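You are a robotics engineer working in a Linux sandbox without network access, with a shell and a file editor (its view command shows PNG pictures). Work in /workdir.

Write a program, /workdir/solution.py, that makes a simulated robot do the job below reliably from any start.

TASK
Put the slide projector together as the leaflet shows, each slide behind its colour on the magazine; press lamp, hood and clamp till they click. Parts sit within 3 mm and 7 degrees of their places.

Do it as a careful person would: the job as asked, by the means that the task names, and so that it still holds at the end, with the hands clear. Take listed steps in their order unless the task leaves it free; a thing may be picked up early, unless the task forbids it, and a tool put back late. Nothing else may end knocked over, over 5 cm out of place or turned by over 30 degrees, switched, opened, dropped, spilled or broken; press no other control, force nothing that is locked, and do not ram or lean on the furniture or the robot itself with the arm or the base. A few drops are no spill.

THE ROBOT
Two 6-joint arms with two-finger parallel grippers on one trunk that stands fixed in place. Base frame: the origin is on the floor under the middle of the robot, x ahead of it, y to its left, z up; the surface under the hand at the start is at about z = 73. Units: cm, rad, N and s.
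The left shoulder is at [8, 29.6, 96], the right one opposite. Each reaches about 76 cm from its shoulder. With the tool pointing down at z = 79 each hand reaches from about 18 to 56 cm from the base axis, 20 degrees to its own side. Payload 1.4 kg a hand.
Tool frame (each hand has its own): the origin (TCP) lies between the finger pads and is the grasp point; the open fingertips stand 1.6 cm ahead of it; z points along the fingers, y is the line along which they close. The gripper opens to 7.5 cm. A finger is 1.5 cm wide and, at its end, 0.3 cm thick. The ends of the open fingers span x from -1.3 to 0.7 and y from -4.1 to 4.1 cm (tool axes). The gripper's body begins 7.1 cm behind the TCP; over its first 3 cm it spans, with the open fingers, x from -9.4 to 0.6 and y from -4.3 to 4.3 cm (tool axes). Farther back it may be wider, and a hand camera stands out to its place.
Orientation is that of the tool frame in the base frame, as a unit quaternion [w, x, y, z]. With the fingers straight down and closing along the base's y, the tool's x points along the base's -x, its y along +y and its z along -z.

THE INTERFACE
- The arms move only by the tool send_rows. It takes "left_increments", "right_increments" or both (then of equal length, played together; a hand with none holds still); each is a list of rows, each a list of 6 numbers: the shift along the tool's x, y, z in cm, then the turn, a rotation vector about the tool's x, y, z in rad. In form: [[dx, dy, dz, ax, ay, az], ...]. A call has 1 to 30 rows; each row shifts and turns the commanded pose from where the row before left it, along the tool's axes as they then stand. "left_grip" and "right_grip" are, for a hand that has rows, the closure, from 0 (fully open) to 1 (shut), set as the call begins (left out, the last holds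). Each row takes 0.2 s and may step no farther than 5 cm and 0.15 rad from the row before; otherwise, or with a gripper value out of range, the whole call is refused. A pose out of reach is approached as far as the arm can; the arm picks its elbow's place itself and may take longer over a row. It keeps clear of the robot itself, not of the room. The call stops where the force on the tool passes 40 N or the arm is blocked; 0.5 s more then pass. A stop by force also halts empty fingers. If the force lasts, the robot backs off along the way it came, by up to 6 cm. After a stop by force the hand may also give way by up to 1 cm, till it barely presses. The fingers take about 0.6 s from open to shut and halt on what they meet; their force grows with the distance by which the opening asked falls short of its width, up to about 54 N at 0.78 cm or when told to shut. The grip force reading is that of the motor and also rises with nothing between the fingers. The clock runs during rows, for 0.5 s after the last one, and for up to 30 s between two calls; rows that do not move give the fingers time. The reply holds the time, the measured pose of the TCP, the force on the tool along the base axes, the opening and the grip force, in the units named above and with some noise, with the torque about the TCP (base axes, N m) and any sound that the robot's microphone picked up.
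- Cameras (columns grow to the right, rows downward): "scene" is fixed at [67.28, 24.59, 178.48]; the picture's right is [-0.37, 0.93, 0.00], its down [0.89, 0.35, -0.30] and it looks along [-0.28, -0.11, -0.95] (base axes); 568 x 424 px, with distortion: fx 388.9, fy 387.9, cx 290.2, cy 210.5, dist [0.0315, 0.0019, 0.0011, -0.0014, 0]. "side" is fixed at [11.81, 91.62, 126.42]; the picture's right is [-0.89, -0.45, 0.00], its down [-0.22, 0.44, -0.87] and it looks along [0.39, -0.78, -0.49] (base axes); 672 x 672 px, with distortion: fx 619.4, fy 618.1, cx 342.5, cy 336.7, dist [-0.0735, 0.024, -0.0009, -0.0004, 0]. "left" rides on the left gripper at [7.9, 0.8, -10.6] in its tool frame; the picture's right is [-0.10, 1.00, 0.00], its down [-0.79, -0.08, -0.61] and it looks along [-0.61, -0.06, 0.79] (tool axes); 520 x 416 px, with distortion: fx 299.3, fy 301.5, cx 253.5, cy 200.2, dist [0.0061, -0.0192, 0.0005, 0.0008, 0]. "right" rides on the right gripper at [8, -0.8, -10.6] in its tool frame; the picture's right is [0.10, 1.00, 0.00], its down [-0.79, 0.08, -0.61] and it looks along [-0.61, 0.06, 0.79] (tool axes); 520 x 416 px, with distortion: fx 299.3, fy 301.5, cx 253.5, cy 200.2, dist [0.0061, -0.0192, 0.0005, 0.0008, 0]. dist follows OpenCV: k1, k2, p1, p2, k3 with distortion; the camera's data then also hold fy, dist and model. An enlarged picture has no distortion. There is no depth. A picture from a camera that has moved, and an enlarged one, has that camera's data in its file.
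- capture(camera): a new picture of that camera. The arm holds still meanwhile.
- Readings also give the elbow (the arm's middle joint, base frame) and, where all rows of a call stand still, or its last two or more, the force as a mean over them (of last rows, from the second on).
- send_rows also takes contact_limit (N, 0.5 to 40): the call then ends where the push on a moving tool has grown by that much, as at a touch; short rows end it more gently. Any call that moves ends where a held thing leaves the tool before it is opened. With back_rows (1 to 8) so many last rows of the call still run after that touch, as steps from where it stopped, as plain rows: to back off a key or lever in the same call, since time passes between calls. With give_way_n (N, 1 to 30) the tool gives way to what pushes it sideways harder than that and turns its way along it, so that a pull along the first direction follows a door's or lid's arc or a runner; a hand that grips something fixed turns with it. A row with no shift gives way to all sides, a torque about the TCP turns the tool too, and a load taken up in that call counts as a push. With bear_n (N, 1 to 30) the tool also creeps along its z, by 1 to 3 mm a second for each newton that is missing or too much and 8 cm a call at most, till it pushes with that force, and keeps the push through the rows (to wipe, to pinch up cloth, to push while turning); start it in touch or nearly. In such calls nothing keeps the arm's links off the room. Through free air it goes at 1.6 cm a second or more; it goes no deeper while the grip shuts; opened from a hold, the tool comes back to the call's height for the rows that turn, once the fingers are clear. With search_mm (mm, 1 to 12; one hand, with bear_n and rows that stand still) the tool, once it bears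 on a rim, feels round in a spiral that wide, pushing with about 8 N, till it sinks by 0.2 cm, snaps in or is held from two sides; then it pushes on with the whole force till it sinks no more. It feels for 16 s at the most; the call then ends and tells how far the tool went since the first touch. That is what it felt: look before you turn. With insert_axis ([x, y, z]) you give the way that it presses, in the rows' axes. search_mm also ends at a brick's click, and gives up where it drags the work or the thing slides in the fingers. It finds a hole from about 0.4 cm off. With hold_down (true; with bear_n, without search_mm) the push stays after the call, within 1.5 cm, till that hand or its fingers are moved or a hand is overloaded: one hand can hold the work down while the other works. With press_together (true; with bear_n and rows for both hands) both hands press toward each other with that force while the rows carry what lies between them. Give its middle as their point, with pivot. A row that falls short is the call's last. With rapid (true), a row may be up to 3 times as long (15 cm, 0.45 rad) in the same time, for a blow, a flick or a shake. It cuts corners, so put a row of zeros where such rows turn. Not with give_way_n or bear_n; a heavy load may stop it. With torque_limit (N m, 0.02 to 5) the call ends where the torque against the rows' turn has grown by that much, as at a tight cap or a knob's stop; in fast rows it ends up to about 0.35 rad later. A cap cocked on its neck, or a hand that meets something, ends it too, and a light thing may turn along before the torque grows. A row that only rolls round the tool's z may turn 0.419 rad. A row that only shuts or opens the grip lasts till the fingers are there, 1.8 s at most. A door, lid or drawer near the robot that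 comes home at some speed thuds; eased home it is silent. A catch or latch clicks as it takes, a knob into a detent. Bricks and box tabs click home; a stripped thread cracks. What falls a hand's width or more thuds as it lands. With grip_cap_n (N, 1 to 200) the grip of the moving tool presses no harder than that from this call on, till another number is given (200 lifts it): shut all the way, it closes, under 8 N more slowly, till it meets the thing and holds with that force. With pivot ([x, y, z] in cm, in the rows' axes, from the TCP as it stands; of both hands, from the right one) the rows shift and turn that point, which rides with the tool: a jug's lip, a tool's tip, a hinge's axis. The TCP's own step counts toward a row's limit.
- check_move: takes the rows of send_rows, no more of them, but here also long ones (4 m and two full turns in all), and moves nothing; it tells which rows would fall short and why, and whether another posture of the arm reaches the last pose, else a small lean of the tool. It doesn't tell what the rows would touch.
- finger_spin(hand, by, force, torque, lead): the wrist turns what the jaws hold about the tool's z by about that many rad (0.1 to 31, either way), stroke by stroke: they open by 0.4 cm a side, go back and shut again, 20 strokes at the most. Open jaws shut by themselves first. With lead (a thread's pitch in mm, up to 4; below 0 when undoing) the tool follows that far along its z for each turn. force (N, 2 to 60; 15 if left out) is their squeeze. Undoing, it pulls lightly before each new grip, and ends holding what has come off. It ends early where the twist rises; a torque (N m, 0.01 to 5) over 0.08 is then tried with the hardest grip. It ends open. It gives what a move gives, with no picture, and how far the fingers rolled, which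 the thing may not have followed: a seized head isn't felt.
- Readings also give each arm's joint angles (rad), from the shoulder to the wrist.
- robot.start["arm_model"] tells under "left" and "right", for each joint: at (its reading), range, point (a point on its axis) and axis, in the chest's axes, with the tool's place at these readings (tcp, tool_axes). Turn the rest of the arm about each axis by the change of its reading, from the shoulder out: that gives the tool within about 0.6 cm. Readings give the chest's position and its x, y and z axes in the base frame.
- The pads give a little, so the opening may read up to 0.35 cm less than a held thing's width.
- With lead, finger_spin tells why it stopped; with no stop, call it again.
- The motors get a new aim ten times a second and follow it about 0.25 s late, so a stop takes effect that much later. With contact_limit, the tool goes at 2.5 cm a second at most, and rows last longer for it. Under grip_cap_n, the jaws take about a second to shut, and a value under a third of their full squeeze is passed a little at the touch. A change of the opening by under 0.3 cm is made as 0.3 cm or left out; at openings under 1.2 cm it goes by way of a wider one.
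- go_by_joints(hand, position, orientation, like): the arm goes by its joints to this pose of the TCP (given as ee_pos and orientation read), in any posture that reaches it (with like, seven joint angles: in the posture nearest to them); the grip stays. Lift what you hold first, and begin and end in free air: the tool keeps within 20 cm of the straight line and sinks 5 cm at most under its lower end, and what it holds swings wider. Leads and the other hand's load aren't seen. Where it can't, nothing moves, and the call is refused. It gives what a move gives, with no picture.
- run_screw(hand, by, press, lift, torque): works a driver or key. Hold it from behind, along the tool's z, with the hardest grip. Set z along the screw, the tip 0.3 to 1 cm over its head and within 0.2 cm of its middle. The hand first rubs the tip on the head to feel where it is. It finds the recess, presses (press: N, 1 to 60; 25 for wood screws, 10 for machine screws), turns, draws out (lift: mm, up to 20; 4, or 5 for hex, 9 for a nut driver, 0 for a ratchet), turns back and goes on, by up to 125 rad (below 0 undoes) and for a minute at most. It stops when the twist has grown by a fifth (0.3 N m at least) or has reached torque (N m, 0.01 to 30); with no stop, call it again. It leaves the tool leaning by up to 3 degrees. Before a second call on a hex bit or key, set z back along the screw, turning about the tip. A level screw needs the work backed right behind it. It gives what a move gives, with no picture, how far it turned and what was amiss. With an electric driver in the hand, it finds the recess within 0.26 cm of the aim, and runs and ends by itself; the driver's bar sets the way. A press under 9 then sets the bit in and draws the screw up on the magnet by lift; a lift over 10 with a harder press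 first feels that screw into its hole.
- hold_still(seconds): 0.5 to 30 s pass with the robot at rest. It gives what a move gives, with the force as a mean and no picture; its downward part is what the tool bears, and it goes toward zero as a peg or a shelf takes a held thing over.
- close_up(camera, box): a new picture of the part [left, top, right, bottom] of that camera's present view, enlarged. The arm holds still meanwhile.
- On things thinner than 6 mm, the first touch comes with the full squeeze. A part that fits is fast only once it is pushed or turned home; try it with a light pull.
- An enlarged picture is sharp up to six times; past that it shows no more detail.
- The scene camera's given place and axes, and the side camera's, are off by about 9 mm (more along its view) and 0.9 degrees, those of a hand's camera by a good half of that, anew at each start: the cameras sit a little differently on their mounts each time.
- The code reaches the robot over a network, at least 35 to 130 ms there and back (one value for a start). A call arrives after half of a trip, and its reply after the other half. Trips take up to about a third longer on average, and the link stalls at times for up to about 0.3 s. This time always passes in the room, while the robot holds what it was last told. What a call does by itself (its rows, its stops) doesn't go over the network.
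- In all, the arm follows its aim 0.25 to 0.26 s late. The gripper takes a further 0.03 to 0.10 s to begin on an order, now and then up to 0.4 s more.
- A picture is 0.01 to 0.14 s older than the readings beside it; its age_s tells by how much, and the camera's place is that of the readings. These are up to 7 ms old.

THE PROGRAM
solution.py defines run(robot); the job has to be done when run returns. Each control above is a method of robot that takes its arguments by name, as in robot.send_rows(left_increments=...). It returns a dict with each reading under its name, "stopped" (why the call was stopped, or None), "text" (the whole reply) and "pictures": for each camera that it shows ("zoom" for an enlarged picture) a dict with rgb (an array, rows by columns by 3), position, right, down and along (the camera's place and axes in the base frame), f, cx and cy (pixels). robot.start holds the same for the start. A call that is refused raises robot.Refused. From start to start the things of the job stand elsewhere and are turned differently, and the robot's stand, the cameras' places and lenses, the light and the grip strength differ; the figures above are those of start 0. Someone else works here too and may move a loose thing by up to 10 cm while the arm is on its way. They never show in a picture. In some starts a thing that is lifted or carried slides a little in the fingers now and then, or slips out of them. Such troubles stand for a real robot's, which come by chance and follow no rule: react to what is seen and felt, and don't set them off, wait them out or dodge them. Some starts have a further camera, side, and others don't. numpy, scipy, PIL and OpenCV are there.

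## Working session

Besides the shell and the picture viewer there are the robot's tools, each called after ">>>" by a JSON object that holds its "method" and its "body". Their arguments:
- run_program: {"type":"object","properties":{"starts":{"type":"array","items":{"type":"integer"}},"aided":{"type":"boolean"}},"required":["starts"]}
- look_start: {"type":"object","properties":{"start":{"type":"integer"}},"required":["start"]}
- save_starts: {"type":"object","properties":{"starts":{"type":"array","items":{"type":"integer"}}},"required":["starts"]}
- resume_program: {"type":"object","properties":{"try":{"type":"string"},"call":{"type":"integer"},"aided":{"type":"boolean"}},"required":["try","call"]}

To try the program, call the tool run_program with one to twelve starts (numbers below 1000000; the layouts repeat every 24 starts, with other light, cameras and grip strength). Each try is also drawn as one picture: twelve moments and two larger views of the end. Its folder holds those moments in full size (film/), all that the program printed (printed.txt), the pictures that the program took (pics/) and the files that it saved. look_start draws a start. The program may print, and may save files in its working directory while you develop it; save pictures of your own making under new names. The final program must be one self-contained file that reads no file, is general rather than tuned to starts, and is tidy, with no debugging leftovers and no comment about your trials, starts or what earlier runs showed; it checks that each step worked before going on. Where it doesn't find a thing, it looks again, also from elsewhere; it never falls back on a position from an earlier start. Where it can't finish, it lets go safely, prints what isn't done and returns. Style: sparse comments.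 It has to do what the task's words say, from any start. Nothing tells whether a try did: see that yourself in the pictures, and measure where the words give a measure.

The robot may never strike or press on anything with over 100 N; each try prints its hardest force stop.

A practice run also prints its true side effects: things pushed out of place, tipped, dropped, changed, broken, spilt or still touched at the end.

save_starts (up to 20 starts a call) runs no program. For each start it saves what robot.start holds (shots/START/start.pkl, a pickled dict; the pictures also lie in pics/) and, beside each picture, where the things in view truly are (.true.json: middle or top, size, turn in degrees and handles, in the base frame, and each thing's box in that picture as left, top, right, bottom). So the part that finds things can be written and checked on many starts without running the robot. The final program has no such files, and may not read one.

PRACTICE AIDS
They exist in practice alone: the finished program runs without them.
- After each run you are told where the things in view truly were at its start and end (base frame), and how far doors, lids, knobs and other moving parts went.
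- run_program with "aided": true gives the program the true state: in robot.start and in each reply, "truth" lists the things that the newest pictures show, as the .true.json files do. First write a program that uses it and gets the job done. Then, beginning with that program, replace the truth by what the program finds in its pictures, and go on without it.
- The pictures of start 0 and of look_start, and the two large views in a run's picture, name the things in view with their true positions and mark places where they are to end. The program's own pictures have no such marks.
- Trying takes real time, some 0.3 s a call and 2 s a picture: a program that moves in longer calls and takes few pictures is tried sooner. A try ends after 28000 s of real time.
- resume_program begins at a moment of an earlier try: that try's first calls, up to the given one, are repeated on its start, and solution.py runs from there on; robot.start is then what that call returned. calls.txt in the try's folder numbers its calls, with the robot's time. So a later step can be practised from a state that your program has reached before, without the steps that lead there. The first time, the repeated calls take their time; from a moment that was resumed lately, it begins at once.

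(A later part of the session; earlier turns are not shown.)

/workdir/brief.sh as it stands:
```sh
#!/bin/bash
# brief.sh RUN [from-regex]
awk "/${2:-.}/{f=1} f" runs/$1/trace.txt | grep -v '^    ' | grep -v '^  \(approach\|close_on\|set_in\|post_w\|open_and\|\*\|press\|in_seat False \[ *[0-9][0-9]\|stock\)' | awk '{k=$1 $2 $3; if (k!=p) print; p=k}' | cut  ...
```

View /workdir/runs/049_start198/film.png

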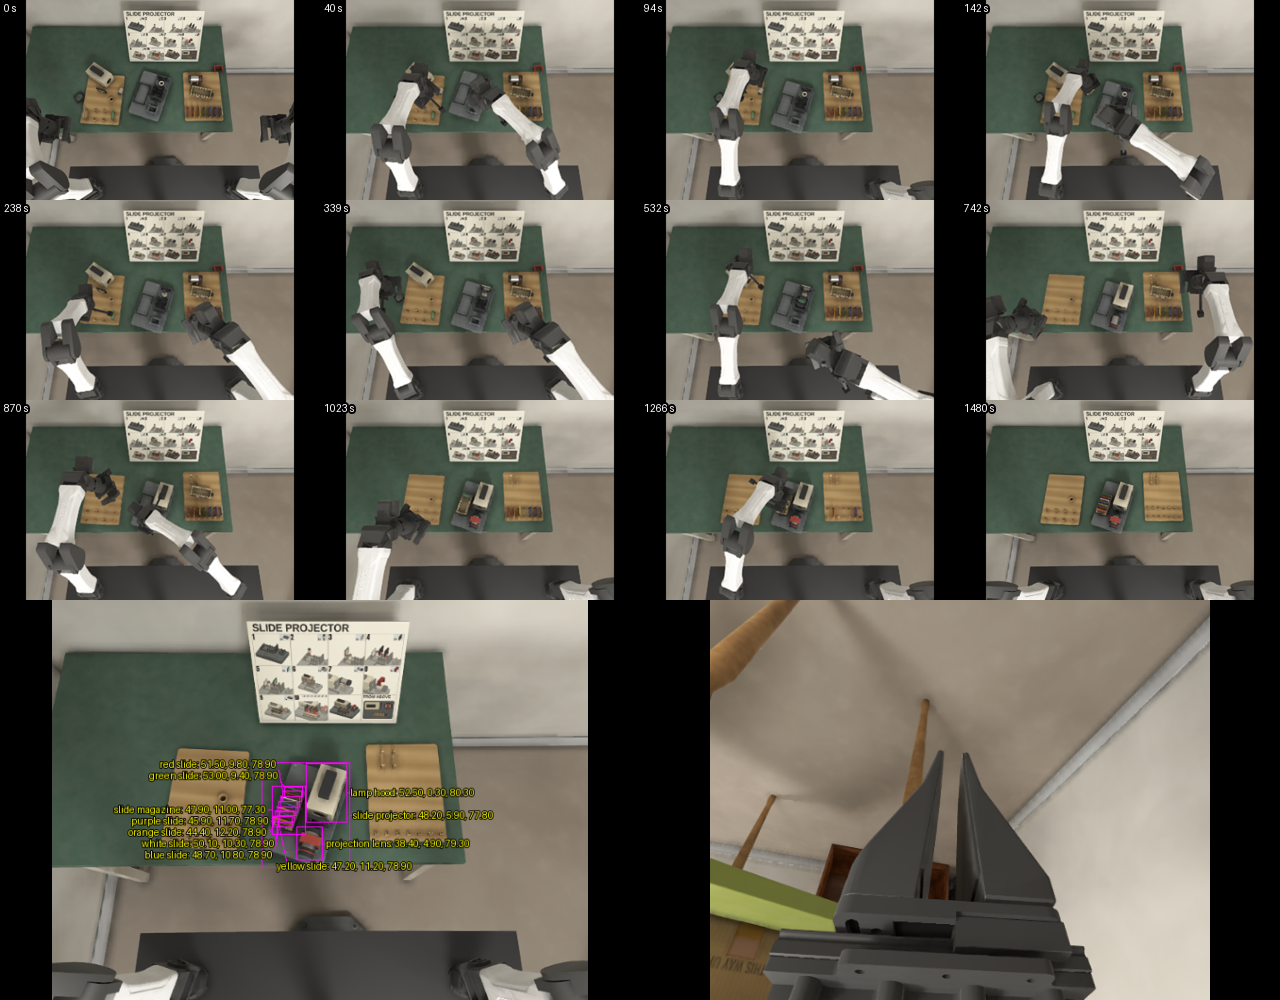

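>>> {"method": "run_program", "body": {"starts": [187,188,190,191,194,197,199,200,202,203]}}

```text
start 187: the program ran to its end; ended at 1226 s after 626 calls; force stops 0; side effects: none; picture: runs/050_start187/film.png
truly, at the start (base frame, cm): slide projector middle [47.8, 4.4, 77.8], turned -95.0 degrees; lamp mirror middle [34.0, 42.5, 76.3], turned -90.0 degrees; condenser middle [56.4, 45.3, 76.3], turned -140.0 degrees; heat filter middle [34.0, 27.5, 76.3], turned -90.0 degrees; condenser middle [41.3, 46.5, 75.5], turned 88.0 degrees; projection lens middle [54.0, -19.1, 76.3], turned -90.0 degrees; slide magazine middle [44.0, -23.3, 75.1], turned -90.0 degrees; green slide middle [34.0, -23.0, 76.3], turned -90.0 degrees; red slide middle [34.0, -14.0, 76.3], turned -90.0 degrees; white slide middle [34.0, -32.0, 76.3], turned -90.0 degrees; blue slide middle [34.0, -26.0, 76.3], turned -90.0 degrees; yellow slide middle [34.0, -20.0, 76.3], turned -90.0 degrees; purple slide middle [34.0, -29.0, 76.3], turned -90.0 degrees; orange slide middle [34.0, -17.0, 76.3], turned -90.0 degrees; projector lamp middle [51.8, 19.2, 74.1], turned 75.0 degrees; lamp hood middle [61.6, 34.6, 77.9], turned 172.0 degrees
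truly, at the end (base frame, cm): slide projector middle [47.8, 4.4, 77.8], turned -95.0 degrees; lamp mirror middle [52.7, 15.1, 79.3], turned -95.0 degrees; condenser middle [52.1, 9.1, 79.3], turned -95.0 degrees; heat filter middle [52.0, 6.9, 79.3], turned -95.0 degrees; condenser middle [51.8, 4.7, 79.3], turned 85.0 degrees; projection lens middle [51.0, -4.8, 79.3], turned -95.0 degrees; slide magazine middle [42.9, 3.1, 77.3], turned -95.0 degrees; green slide middle [43.3, 8.4, 78.9], turned -95.0 degrees; red slide middle [43.2, 6.9, 78.9], turned -95.0 degrees; white slide middle [43.1, 5.4, 78.9], turned -95.0 degrees; blue slide middle [43.0, 3.9, 78.9], turned -95.0 degrees; yellow slide middle [42.8, 2.4, 78.9], turned -95.0 degrees; purple slide middle [42.7, 0.9, 78.9], turned -95.0 degrees; orange slide middle [42.6, -0.6, 78.9], turned -95.0 degrees; projector lamp middle [52.4, 12.2, 79.0], turned -29.0 degrees; lamp hood middle [52.2, 9.9, 80.3], turned -95.0 degrees
the hood is not where it was
found hood[66.3 34.8 77.4] missing []
The projector is put together.
cpu 116 calls 626

start 188: the program ran to its end; ended at 1653 s after 749 calls; force stops 0; side effects: none; picture: runs/050_start188/film.png
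truly, at the start (base frame, cm): slide projector middle [54.2, 0.0, 77.8], turned 161.0 degrees; lamp mirror middle [44.0, 37.5, 76.3], turned -90.0 degrees; condenser middle [59.4, 41.7, 75.5], turned 93.0 degrees; heat filter middle [44.0, 22.5, 76.3], turned -90.0 degrees; condenser middle [51.7, 33.3, 76.3], turned -123.0 degrees; projection lens middle [63.9, -24.1, 76.3], turned -90.0 degrees; slide magazine middle [54.0, -28.3, 75.1], turned -90.0 degrees; green slide middle [44.0, -28.0, 76.3], turned -90.0 degrees; red slide middle [44.0, -19.0, 76.3], turned -90.0 degrees; white slide middle [44.0, -37.0, 76.3], turned -90.0 degrees; blue slide middle [44.0, -31.0, 76.3], turned -90.0 degrees; yellow slide middle [44.0, -25.0, 76.3], turned -90.0 degrees; purple slide middle [44.0, -34.0, 76.3], turned -90.0 degrees; orange slide middle [44.0, -22.0, 76.3], turned -90.0 degrees; projector lamp middle [57.1, 15.9, 74.1], turned 150.0 degrees; lamp hood middle [64.3, 23.4, 78.1], turned -160.0 degrees
truly, at the end (base frame, cm): slide projector middle [48.8, -2.2, 77.8], turned 157.0 degrees; lamp mirror middle [57.4, -10.1, 79.3], turned 157.0 degrees; condenser middle [51.9, -7.8, 79.3], turned 157.0 degrees; heat filter middle [49.9, -6.9, 79.3], turned 157.0 degrees; condenser middle [47.8, -6.1, 79.3], turned 157.0 degrees; projection lens middle [39.0, -2.3, 79.3], turned 157.0 degrees; slide magazine middle [49.2, 3.0, 77.3], turned 157.0 degrees; green slide middle [54.0, 0.9, 78.9], turned -23.0 degrees; red slide middle [52.7, 1.5, 78.9], turned -23.0 degrees; white slide middle [51.3, 2.1, 78.9], turned -23.0 degrees; blue slide middle [49.9, 2.7, 78.9], turned -23.0 degrees; yellow slide middle [48.5, 3.2, 78.9], turned -23.0 degrees; purple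 slide middle [47.1, 3.8, 78.9], turned -23.0 degrees; orange slide middle [45.7, 4.5, 78.9], turned -23.0 degrees; projector lamp middle [54.7, -9.0, 79.0], turned 151.0 degrees; lamp hood middle [52.6, -8.1, 80.3], turned 157.0 degrees
the hood slipped out of the fingers
found hood[61.2 10.1 77.5] missing []
shove clamp F=5.5 [ 70.9 -24.5  74.8] to [ 66.8 -33.2  74.8] by 19
-29.1  74.6] orange[ 42.9 -22.5  76.3] yellow[ 42.8 -25.5  76.3] green[ 42.6 -28.5  76.3] blue[ 42.5 -31.5  76.3] purple[ 42.3 -34.5  76.3] white[ 42.2 -37.5  76.3] clamp[ 69.1 -28.3  75.7] missing []
the clamp is not where it was
The projector is put together.
cpu 156 calls 749

start 190: the program ran to its end; ended at 1578 s after 764 calls; force stops 0; side effects: none; picture: runs/050_start190/film.png
truly, at the start (base frame, cm): slide projector middle [62.5, 2.4, 77.8], turned -97.0 degrees; lamp mirror middle [49.0, 37.5, 76.3], turned -90.0 degrees; condenser middle [48.6, 43.6, 73.7], turned 6.0 degrees; heat filter middle [49.0, 22.5, 76.3], turned -90.0 degrees; condenser middle [61.1, 43.8, 73.8], turned 90.0 degrees; projection lens middle [77.8, -7.6, 75.2], turned 159.0 degrees; slide magazine middle [59.0, -28.3, 75.1], turned -90.0 degrees; green slide middle [49.0, -28.0, 76.3], turned -90.0 degrees; red slide middle [49.0, -19.0, 76.3], turned -90.0 degrees; white slide middle [49.0, -37.0, 76.3], turned -90.0 degrees; blue slide middle [49.0, -31.0, 76.3], turned -90.0 degrees; yellow slide middle [49.0, -25.0, 76.3], turned -90.0 degrees; purple slide middle [49.0, -34.0, 76.3], turned -90.0 degrees; orange slide middle [49.0, -22.0, 76.3], turned -90.0 degrees; projector lamp middle [51.6, 25.5, 74.9], turned 91.0 degrees; lamp hood middle [74.2, 30.6, 78.1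], turned 42.0 degrees
truly, at the end (base frame, cm): slide projector middle [47.8, 2.6, 77.8], turned -92.0 degrees; lamp mirror middle [52.0, 13.5, 79.3], turned -92.0 degrees; condenser middle [51.9, 7.5, 79.3], turned -92.0 degrees; heat filter middle [51.8, 5.3, 79.3], turned -92.0 degrees; condenser middle [51.8, 3.1, 79.3], turned 88.0 degrees; projection lens middle [51.6, -6.4, 79.3], turned -92.0 degrees; slide magazine middle [42.9, 1.0, 77.3], turned -91.0 degrees; green slide middle [43.0, 6.2, 78.9], turned -91.0 degrees; red slide middle [43.0, 4.8, 78.9], turned -91.0 degrees; white slide middle [43.0, 3.2, 78.9], turned -92.0 degrees; blue slide middle [43.0, 1.8, 78.9], turned -91.0 degrees; yellow slide middle [42.9, 0.3, 78.9], turned -91.0 degrees; purple slide middle [42.9, -1.3, 78.9], turned -91.0 degrees; orange slide middle [42.9, -2.7, 78.9], turned -92.0 degrees; projector lamp middle [52.0, 10.6, 79.0], turned -152.0 degrees; lamp hood middle [51.9, 8.3, 80.3], turned -91.0 degrees
the fingers met something at the condenser 1
found missing []
the condenser 1 is not where it was
shove lens F=3.5 [77.8 -8.  75.2] to [ 76.4 -15.9  75.2] by 0
found lens[77.7 -7.8 75. ] missing []
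shove lens F=3.5 [77.8 -7.8 75. ] to [ 73.2 -11.6  75. ] by 0
found lens[77.8 -7.7 75. ] missing []
shove lens F=3.5 [77.9 -7.7 74.9] to [ 76.5 -15.6  74.9] by 0
found lens[ 76.9 -14.4  75.1] missing []
The projector is put together.
cpu 165 calls 764

start 191: the program ran to its end; ended at 1477 s after 668 calls; force stops 0; side effects: none; picture: runs/050_start191/film.png
truly, at the start (base frame, cm): slide projector middle [55.0, 11.3, 77.8], turned -172.0 degrees; lamp mirror middle [44.7, 46.3, 76.3], turned -93.0 degrees; condenser middle [58.2, 37.1, 76.3], turned -164.0 degrees; heat filter middle [44.0, 31.3, 76.3], turned -93.0 degrees; condenser middle [54.0, 48.8, 76.3], turned 52.0 degrees; projection lens middle [64.2, -12.6, 76.3], turned -92.0 degrees; slide magazine middle [54.1, -16.4, 75.1], turned -92.0 degrees; green slide middle [44.1, -15.7, 76.3], turned -92.0 degrees; red slide middle [44.5, -6.7, 76.3], turned -92.0 degrees; white slide middle [43.8, -24.7, 76.3], turned -92.0 degrees; blue slide middle [44.0, -18.7, 76.3], turned -92.0 degrees; yellow slide middle [44.2, -12.7, 76.3], turned -92.0 degrees; purple slide middle [43.9, -21.7, 76.3], turned -92.0 degrees; orange slide middle [44.4, -9.7, 76.3], turned -92.0 degrees; projector lamp middle [54.1, 33.3, 76.8], turned -93.0 degrees; lamp hood middle [66.4, 38.0, 78.1], turned 93.0 degrees
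truly, at the end (base frame, cm): slide projector middle [49.1, 14.9, 77.8], turned -165.0 degrees; lamp mirror middle [60.8, 13.9, 79.3], turned -165.0 degrees; condenser middle [55.0, 12.3, 79.3], turned -165.0 degrees; heat filter middle [52.9, 11.8, 79.3], turned -165.0 degrees; condenser middle [50.7, 11.2, 79.3], turned 15.0 degrees; projection lens middle [41.6, 8.8, 79.3], turned -165.0 degrees; slide magazine middle [46.1, 19.0, 77.3], turned -165.0 degrees; green slide middle [51.2, 20.4, 78.9], turned -165.0 degrees; red slide middle [49.8, 20.0, 78.9], turned -165.0 degrees; white slide middle [48.3, 19.6, 78.9], turned -165.0 degrees; blue slide middle [46.9, 19.2, 78.9], turned -165.0 degrees; yellow slide middle [45.5, 18.9, 78.9], turned -165.0 degrees; purple slide middle [44.0, 18.5, 78.9], turned -165.0 degrees; orange slide middle [42.6, 18.0, 78.9], turned -165.0 degrees; projector lamp middle [58.0, 13.1, 79.0], turned -58.0 degrees; lamp hood middle [55.7, 12.5, 80.3], turned -165.0 degrees
The projector is put together.
cpu 129 calls 668

start 194: the program ran to its end; ended at 1326 s after 678 calls; force stops 0; side effects: none; picture: runs/050_start194/film.png
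truly, at the start (base frame, cm): slide projector middle [46.5, -2.1, 77.8], turned -92.0 degrees; lamp mirror middle [33.0, 31.9, 76.3], turned -89.0 degrees; condenser middle [44.6, 26.5, 76.3], turned 40.0 degrees; heat filter middle [33.4, 16.9, 76.3], turned -89.0 degrees; condenser middle [39.4, 22.8, 76.3], turned -172.0 degrees; projection lens middle [53.8, -29.6, 76.3], turned -94.0 degrees; slide magazine middle [43.5, -33.1, 75.1], turned -94.0 degrees; green slide middle [33.6, -32.0, 76.3], turned -94.0 degrees; red slide middle [34.3, -23.0, 76.3], turned -94.0 degrees; white slide middle [32.9, -41.0, 76.3], turned -94.0 degrees; blue slide middle [33.4, -35.0, 76.3], turned -94.0 degrees; yellow slide middle [33.8, -29.0, 76.3], turned -94.0 degrees; purple slide middle [33.1, -38.0, 76.3], turned -94.0 degrees; orange slide middle [34.1, -26.0, 76.3], turned -94.0 degrees; projector lamp middle [30.0, 4.7, 74.1], turned -95.0 degrees; lamp hood middle [57.6, 25.6, 78.1], turned 0.0 degrees
truly, at the end (base frame, cm): slide projector middle [46.8, -2.5, 77.8], turned -93.0 degrees; lamp mirror middle [51.4, 8.3, 79.3], turned -93.0 degrees; condenser middle [50.9, -2.1, 79.3], turned 87.0 degrees; heat filter middle [51.0, 0.1, 79.3], turned -93.0 degrees; condenser middle [51.1, 2.3, 79.3], turned -93.0 degrees; projection lens middle [50.3, -11.7, 79.3], turned -93.0 degrees; slide magazine middle [41.9, -4.0, 77.3], turned -93.0 degrees; green slide middle [42.2, 1.3, 78.9], turned -93.0 degrees; red slide middle [42.1, -0.2, 78.9], turned -93.0 degrees; white slide middle [42.0, -1.7, 78.9], turned -93.0 degrees; blue slide middle [42.0, -3.2, 78.9], turned -93.0 degrees; yellow slide middle [41.9, -4.7, 78.9], turned -93.0 degrees; purple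 slide middle [41.8, -6.2, 78.9], turned -93.0 degrees; orange slide middle [41.8, -7.7, 78.9], turned -93.0 degrees; projector lamp middle [51.3, 5.4, 79.0], turned 100.0 degrees; lamp hood middle [51.2, 3.1, 80.3], turned -93.0 degrees
the projector is not where it was
found projector[53.7 -5.9 77.8] missing []
the condenser 1 slipped out of the fingers
found condenser 1[37.9 22.9 76.3] missing []
The projector is put together.
cpu 115 calls 678

start 197: the program ran to its end; ended at 1504 s after 736 calls; force stops 0; side effects: none; picture: runs/050_start197/film.png
truly, at the start (base frame, cm): slide projector middle [59.3, 7.2, 77.8], turned -89.0 degrees; lamp mirror middle [49.0, 42.5, 76.3], turned -90.0 degrees; condenser middle [56.6, 34.1, 76.3], turned -4.0 degrees; heat filter middle [49.0, 27.5, 76.3], turned -90.0 degrees; condenser middle [49.2, 49.8, 73.7], turned -56.0 degrees; projection lens middle [67.8, -17.7, 76.3], turned -91.0 degrees; slide magazine middle [57.8, -21.8, 75.1], turned -91.0 degrees; green slide middle [47.8, -21.4, 76.3], turned -91.0 degrees; red slide middle [47.9, -12.4, 76.3], turned -91.0 degrees; white slide middle [47.7, -30.4, 76.3], turned -91.0 degrees; blue slide middle [47.8, -24.4, 76.3], turned -91.0 degrees; yellow slide middle [47.8, -18.4, 76.3], turned -91.0 degrees; purple slide middle [47.7, -27.4, 76.3], turned -91.0 degrees; orange slide middle [47.9, -15.4, 76.3], turned -91.0 degrees; projector lamp middle [56.0, 26.9, 74.9], turned 98.0 degrees; lamp hood middle [76.1, 38.3, 78.0], turned -128.0 degrees
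truly, at the end (base frame, cm): slide projector middle [50.3, 5.2, 77.8], turned -85.0 degrees; lamp mirror middle [53.4, 16.4, 79.3], turned -85.0 degrees; condenser middle [53.9, 10.5, 79.3], turned -86.0 degrees; heat filter middle [54.1, 8.3, 79.3], turned -85.0 degrees; condenser middle [54.3, 6.1, 79.3], turned 95.0 degrees; projection lens middle [55.0, -3.5, 79.3], turned -86.0 degrees; slide magazine middle [45.7, 3.0, 77.3], turned -85.0 degrees; green slide middle [45.2, 8.3, 78.9], turned -85.0 degrees; red slide middle [45.4, 6.8, 78.9], turned -85.0 degrees; white slide middle [45.5, 5.3, 78.9], turned -85.0 degrees; blue slide middle [45.6, 3.8, 78.9], turned -85.0 degrees; yellow slide middle [45.8, 2.3, 78.9], turned -85.0 degrees; purple slide middle [45.9, 0.8, 78.9], turned -85.0 degrees; orange slide middle [46.1, -0.7, 78.9], turned -85.0 degrees; projector lamp middle [53.6, 13.6, 79.0], turned -164.0 degrees; lamp hood middle [53.8, 11.3, 80.3], turned -85.0 degrees
the condenser 2 has slid in the fingers
The projector is put together.
cpu 129 calls 736

start 199: the program ran to its end; ended at 1254 s after 611 calls; force stops 0; side effects: none; picture: runs/050_start199/film.png
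truly, at the start (base frame, cm): slide projector middle [55.7, 4.2, 77.8], turned -29.0 degrees; lamp mirror middle [45.1, 42.4, 76.3], turned -92.0 degrees; condenser middle [55.6, 42.6, 76.3], turned -33.0 degrees; heat filter middle [44.5, 27.4, 76.3], turned -92.0 degrees; condenser middle [53.0, 36.5, 76.3], turned -115.0 degrees; projection lens middle [63.6, -18.9, 76.3], turned -89.0 degrees; slide magazine middle [54.5, -20.7, 75.1], turned 89.0 degrees; green slide middle [43.7, -23.1, 76.3], turned -89.0 degrees; red slide middle [43.6, -14.1, 76.3], turned -89.0 degrees; white slide middle [43.9, -32.1, 76.3], turned -89.0 degrees; blue slide middle [43.8, -26.1, 76.3], turned -89.0 degrees; yellow slide middle [43.7, -20.1, 76.3], turned -89.0 degrees; purple slide middle [43.8, -29.1, 76.3], turned -89.0 degrees; orange slide middle [43.7, -17.1, 76.3], turned -89.0 degrees; projector lamp middle [50.1, 29.5, 74.9], turned 33.0 degrees; lamp hood middle [69.3, 36.7, 78.1], turned -28.0 degrees
truly, at the end (base frame, cm): slide projector middle [51.3, 8.0, 77.8], turned -31.0 degrees; lamp mirror middle [43.9, 17.1, 79.3], turned -31.0 degrees; condenser middle [52.8, 11.7, 79.3], turned -31.0 degrees; heat filter middle [50.9, 12.8, 79.3], turned -31.0 degrees; condenser middle [49.0, 13.9, 79.3], turned -31.0 degrees; projection lens middle [61.1, 6.8, 79.3], turned -31.0 degrees; slide magazine middle [50.3, 2.9, 77.3], turned -31.0 degrees; green slide middle [45.8, 5.6, 78.9], turned -31.0 degrees; red slide middle [47.1, 4.8, 78.9], turned -30.0 degrees; white slide middle [48.4, 4.1, 78.9], turned -31.0 degrees; blue slide middle [49.6, 3.3, 78.9], turned -31.0 degrees; yellow slide middle [51.0, 2.5, 78.9], turned -31.0 degrees; purple slide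 middle [52.2, 1.8, 78.9], turned -31.0 degrees; orange slide middle [53.5, 1.0, 78.9], turned -31.0 degrees; projector lamp middle [46.4, 15.6, 79.0], turned 122.0 degrees; lamp hood middle [48.4, 14.4, 80.3], turned -31.0 degrees
The projector is put together.
cpu 107 calls 611

start 200: the program ran to its end; ended at 1175 s after 607 calls; force stops 0; side effects: none; picture: runs/050_start200/film.png
truly, at the start (base frame, cm): slide projector middle [47.2, -3.9, 77.8], turned -93.0 degrees; lamp mirror middle [34.1, 33.7, 76.3], turned -89.0 degrees; condenser middle [33.1, 28.8, 76.3], turned 153.0 degrees; heat filter middle [34.3, 18.7, 76.3], turned -89.0 degrees; condenser middle [42.8, 26.6, 76.3], turned -166.0 degrees; projection lens middle [63.3, -22.3, 75.2], turned -88.0 degrees; slide magazine middle [45.0, -32.3, 75.1], turned -88.0 degrees; green slide middle [35.0, -32.3, 76.3], turned -88.0 degrees; red slide middle [34.7, -23.3, 76.3], turned -88.0 degrees; white slide middle [35.3, -41.3, 76.3], turned -88.0 degrees; blue slide middle [35.1, -35.3, 76.3], turned -88.0 degrees; yellow slide middle [34.9, -29.3, 76.3], turned -88.0 degrees; purple slide middle [35.2, -38.3, 76.3], turned -88.0 degrees; orange slide middle [34.8, -26.3, 76.3], turned -88.0 degrees; projector lamp middle [36.3, 13.7, 74.4], turned 19.0 degrees; lamp hood middle [58.2, 27.0, 78.1], turned 156.0 degrees
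truly, at the end (base frame, cm): slide projector middle [47.2, -3.9, 77.8], turned -93.0 degrees; lamp mirror middle [51.7, 6.9, 79.3], turned -93.0 degrees; condenser middle [51.4, 0.9, 79.3], turned 87.0 degrees; heat filter middle [51.4, -1.3, 79.3], turned -93.0 degrees; condenser middle [51.2, -3.4, 79.3], turned -92.0 degrees; projection lens middle [50.9, -13.1, 79.3], turned -93.0 degrees; slide magazine middle [42.4, -5.5, 77.3], turned -93.0 degrees; green slide middle [42.7, -0.2, 78.9], turned -93.0 degrees; red slide middle [42.6, -1.8, 78.9], turned -93.0 degrees; white slide middle [42.5, -3.3, 78.9], turned -93.0 degrees; blue slide middle [42.4, -4.8, 78.9], turned -93.0 degrees; yellow slide middle [42.4, -6.3, 78.9], turned -93.0 degrees; purple slide middle [42.3, -7.7, 78.9], turned -93.0 degrees; orange slide middle [42.3, -9.2, 78.9], turned -92.0 degrees; projector lamp middle [51.6, 4.0, 79.0], turned -81.0 degrees; lamp hood middle [51.5, 1.7, 80.3], turned -93.0 degrees
The projector is put together.
cpu 96 calls 607

start 202: the program ran to its end; ended at 1266 s after 637 calls; force stops 0; side effects: none; picture: runs/050_start202/film.png
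truly, at the start (base frame, cm): slide projector middle [51.1, 13.3, 77.8], turned -88.0 degrees; lamp mirror middle [39.0, 47.5, 76.3], turned -90.0 degrees; condenser middle [41.1, 50.0, 76.3], turned 94.0 degrees; heat filter middle [39.0, 32.5, 76.3], turned -90.0 degrees; condenser middle [54.2, 54.2, 73.7], turned 122.0 degrees; projection lens middle [62.4, -10.4, 76.0], turned -170.0 degrees; slide magazine middle [49.7, -19.1, 75.1], turned -95.0 degrees; green slide middle [39.8, -18.1, 76.3], turned -95.0 degrees; red slide middle [40.5, -9.1, 76.3], turned -95.0 degrees; white slide middle [39.1, -27.0, 76.3], turned -95.0 degrees; blue slide middle [39.5, -21.0, 76.3], turned -95.0 degrees; yellow slide middle [40.0, -15.1, 76.3], turned -95.0 degrees; purple slide middle [39.3, -24.0, 76.3], turned -95.0 degrees; orange slide middle [40.2, -12.1, 76.3], turned -95.0 degrees; projector lamp middle [52.2, 35.4, 74.9], turned 146.0 degrees; lamp hood middle [62.9, 41.2, 78.1], turned 19.0 degrees
truly, at the end (base frame, cm): slide projector middle [45.2, 9.0, 77.8], turned -82.0 degrees; lamp mirror middle [47.7, 20.4, 79.3], turned -82.0 degrees; condenser middle [48.5, 14.4, 79.3], turned 98.0 degrees; heat filter middle [48.8, 12.3, 79.3], turned -83.0 degrees; condenser middle [49.0, 10.1, 79.3], turned 97.0 degrees; projection lens middle [50.4, 0.6, 79.3], turned -82.0 degrees; slide magazine middle [40.7, 6.6, 77.3], turned -82.0 degrees; green slide middle [40.0, 11.8, 78.9], turned -82.0 degrees; red slide middle [40.2, 10.3, 78.9], turned -82.0 degrees; white slide middle [40.4, 8.8, 78.9], turned -82.0 degrees; blue slide middle [40.6, 7.4, 78.9], turned -82.0 degrees; yellow slide middle [40.8, 5.8, 78.9], turned -82.0 degrees; purple slide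 middle [41.0, 4.3, 78.9], turned -82.0 degrees; orange slide middle [41.2, 2.9, 78.9], turned -82.0 degrees; projector lamp middle [48.1, 17.5, 79.0], turned -114.0 degrees; lamp hood middle [48.4, 15.2, 80.3], turned -82.0 degrees
The projector is put together.
cpu 116 calls 637

start 203: the program ran to its end; ended at 1239 s after 609 calls; force stops 0; side effects: none; picture: runs/050_start203/film.png
truly, at the start (base frame, cm): slide projector middle [51.0, 4.7, 77.8], turned 174.0 degrees; lamp mirror middle [38.7, 38.9, 76.3], turned -92.0 degrees; condenser middle [48.3, 32.3, 76.3], turned -74.0 degrees; heat filter middle [38.3, 23.9, 76.3], turned -92.0 degrees; condenser middle [47.0, 37.6, 76.3], turned -113.0 degrees; projection lens middle [57.5, -23.3, 76.3], turned -91.0 degrees; slide magazine middle [47.4, -27.4, 75.1], turned -91.0 degrees; green slide middle [37.4, -26.9, 76.3], turned -91.0 degrees; red slide middle [37.6, -17.9, 76.3], turned -91.0 degrees; white slide middle [37.3, -35.9, 76.3], turned -91.0 degrees; blue slide middle [37.4, -29.9, 76.3], turned -91.0 degrees; yellow slide middle [37.5, -23.9, 76.3], turned -91.0 degrees; purple slide middle [37.3, -32.9, 76.3], turned -91.0 degrees; orange slide middle [37.5, -20.9, 76.3], turned -91.0 degrees; projector lamp middle [50.4, 22.4, 74.9], turned 106.0 degrees; lamp hood middle [64.5, 30.7, 78.1], turned 163.0 degrees
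truly, at the end (base frame, cm): slide projector middle [45.2, 6.4, 77.8], turned 175.0 degrees; lamp mirror middle [55.8, 1.4, 79.3], turned 175.0 degrees; condenser middle [49.8, 2.0, 79.3], turned -6.0 degrees; heat filter middle [47.6, 2.2, 79.3], turned 175.0 degrees; condenser middle [45.4, 2.3, 79.3], turned 175.0 degrees; projection lens middle [35.9, 3.3, 79.3], turned 174.0 degrees; slide magazine middle [43.8, 11.4, 77.3], turned 175.0 degrees; green slide middle [49.1, 10.9, 78.9], turned -6.0 degrees; red slide middle [47.6, 11.0, 78.9], turned -5.0 degrees; white slide middle [46.1, 11.2, 78.9], turned -5.0 degrees; blue slide middle [44.6, 11.3, 78.9], turned -5.0 degrees; yellow slide middle [43.1, 11.5, 78.9], turned -5.0 degrees; purple slide middle [41.7, 11.6, 78.9], turned -5.0 degrees; orange slide middle [40.1, 11.7, 78.9], turned -5.0 degrees; projector lamp middle [52.9, 1.7, 79.0], turned -159.0 degrees; lamp hood middle [50.6, 1.9, 80.3], turned 174.0 degrees
the lens slipped out of the fingers
found lens[ 57.1 -23.6  75.9] missing []
The projector is put together.
cpu 100 calls 609
```

```bash
cd /workdir; ls runs/050_start188 | head -20; ./brief.sh 050_start188 '== hood' | head -60
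```

```text
calls.txt
film
film.png
log.pkl
pics
printed.txt
solution.py
stock263.jpg
stock263.pkl
stock396.jpg
stock396.pkl
stock9.jpg
stock9.pkl
trace.txt
views.pkl
 == hood (call 246, t=545.4)
  plan_pick L g=654 w=2.90 cost=1.13 skew=0 tilts 38>37  0.2s
the hood slipped out of the fingers
found hood[61.2 10.1 77.5] missing []
  plan_pick L g=937 w=0.25 cost=10.91 skew=0 tilts 67>30 via [53.74 27.79 80.4 ] up [ 1.  0. -0.] 0.9s
  plan_place L g=0 w=0.27 cost=8.88 skew=0 tilts 0>31 via [53.74 27.79 80.4 ] up [ 1.  0. -0.] 0.9s
  witness ok
  plan_pick L g=302 w=2.90 cost=1.64 skew=0 tilts 38>52  0.0s
  plan_place L g=0 w=2.96 cost=0.78 skew=0 tilts 0>53  0.0s
  witness ok
  in_seat True [0.02 0.13 0.25] [-5.72  4.01  3.13]
  witness ok
  clicked True
  in_seat True [0.06 0.03 0.39] [-5.75  3.95  3.03]
 == lens (call 347, t=786.7)
  plan_pick R g=195 w=3.82 cost=1.85 skew=0 tilts 30>22  0.4s
  plan_place R g=0 w=3.70 cost=0.31 skew=0 tilts 0>22  0.3s
  witness ok
  in_seat True [0.07 0.05 0.41] [8.92 3.96 6.25]
 == clamp (call 375, t=846.6)
  plan stroke R [-5.   -8.66  0.  ] F=5.5 tilt 40 cost=2.85 3.1s
shove clamp F=5.5 [ 70.9 -24.5  74.8] to [ 66.8 -33.2  74.8] by 19
found slide tray[ 53.1 -29.1  74.6] orange[ 42.9 -22.5  76.3] yellow[ 42.8 -25.5  76.3] green[ 42.6 -28.5  76.3] blue[ 42.5 -31.5  76.3] purple[ 42.3 -34.5  76.3] white[ 
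  plan_pick R g=2274 w=3.68 cost=6.17 skew=0 tilts 52>38 via [ 66.41 -39.18  75.  ] up [-1.  0.  0.] 1.5s
the clamp is not where it was
  search (call 401)
  plan_pick R g=1621 w=0.68 cost=10.87 skew=0 tilts 44>38 via [ 64.08 -39.59  75.  ] up [-1.  0.  0.] 4.1s
  plan_pick R g=1623 w=0.68 cost=10.31 skew=0 tilts 45>30 via [ 38.68 -15.81  74.2 ] up [-1.  0.  0.] 2.7s
  plan_place R g=0 w=0.55 cost=8.79 skew=0 tilts 0>28 via [ 38.68 -15.81  74.2 ] up [-1.  0.  0.] 2.0s
  witness ok
  plan_pick L g=198 w=5.26 cost=3.94 skew=0 tilts 22>22 via [ 40.41 -15.18  74.2 ] up [-1.  0.  0.] 1.8s
  plan_place L g=0 w=5.14 cost=3.92 skew=0 tilts 0>23 via [ 40.41 -15.18  74.2 ] up [-1.  0.  0.] 1.5s
  witness ok
  plan_pick R g=684 w=5.26 cost=1.05 skew=0 tilts 46>45  0.2s
  plan_place R g=0 w=5.14 cost=0.57 skew=0 tilts 0>43  0.1s
  witness ok
  in_seat True [0.01 0.07 0.91] [8.43 3.97 5.39]
  witness ok
  clicked True
  in_seat True [0.01 0.03 0.62] [8.4  3.98 5.29]
 == magazine (call 499, t=1141.7)
  plan_pick R g=357 w=5.67 cost=0.81 skew=0 tilts 22>23  0.2s
  plan_place R g=0 w=5.63 cost=0.41 skew=0 tilts 0>22  0.0s
  witness ok
  in_seat True [0.01 0.03 0.41] [ 1.01 -4.81  3.03]
  labels
  labels ['green', 'red', 'white', 'blue', 'yellow', 'purple', 'orange']
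 == green (call 530, t=1219.3)
  plan_pick R g=224 w=0.30 cost=0.86 skew=0 tilts 30>30  0.3s
  plan_place R g=0 w=0.25 cost=0.61 skew=0 tilts 0>30  0.1s
  witness ok
  in_seat True [0.05 0.01 0.95] [-4.49  0.05  2.87]
 == red (call 557, t=1277.1)
  plan_pick R g=224 w=0.30 cost=1.39 skew=0 tilts 30>30  0.3s
  plan_place R g=0 w=0.25 cost=0.72 skew=0 tilts 0>30  0.1s
  witness ok
  in_seat True [0.06 0.01 1.04] [-3.02  0.06  2.86]
 == white (call 583, t=1327.3)
  plan_pick R g=222 w=0.30 cost=1.31 skew=0 tilts 22>23  0.3s
  plan_place R g=0 w=0.25 cost=0.86 skew=0 tilts 0>23  0.1s
```

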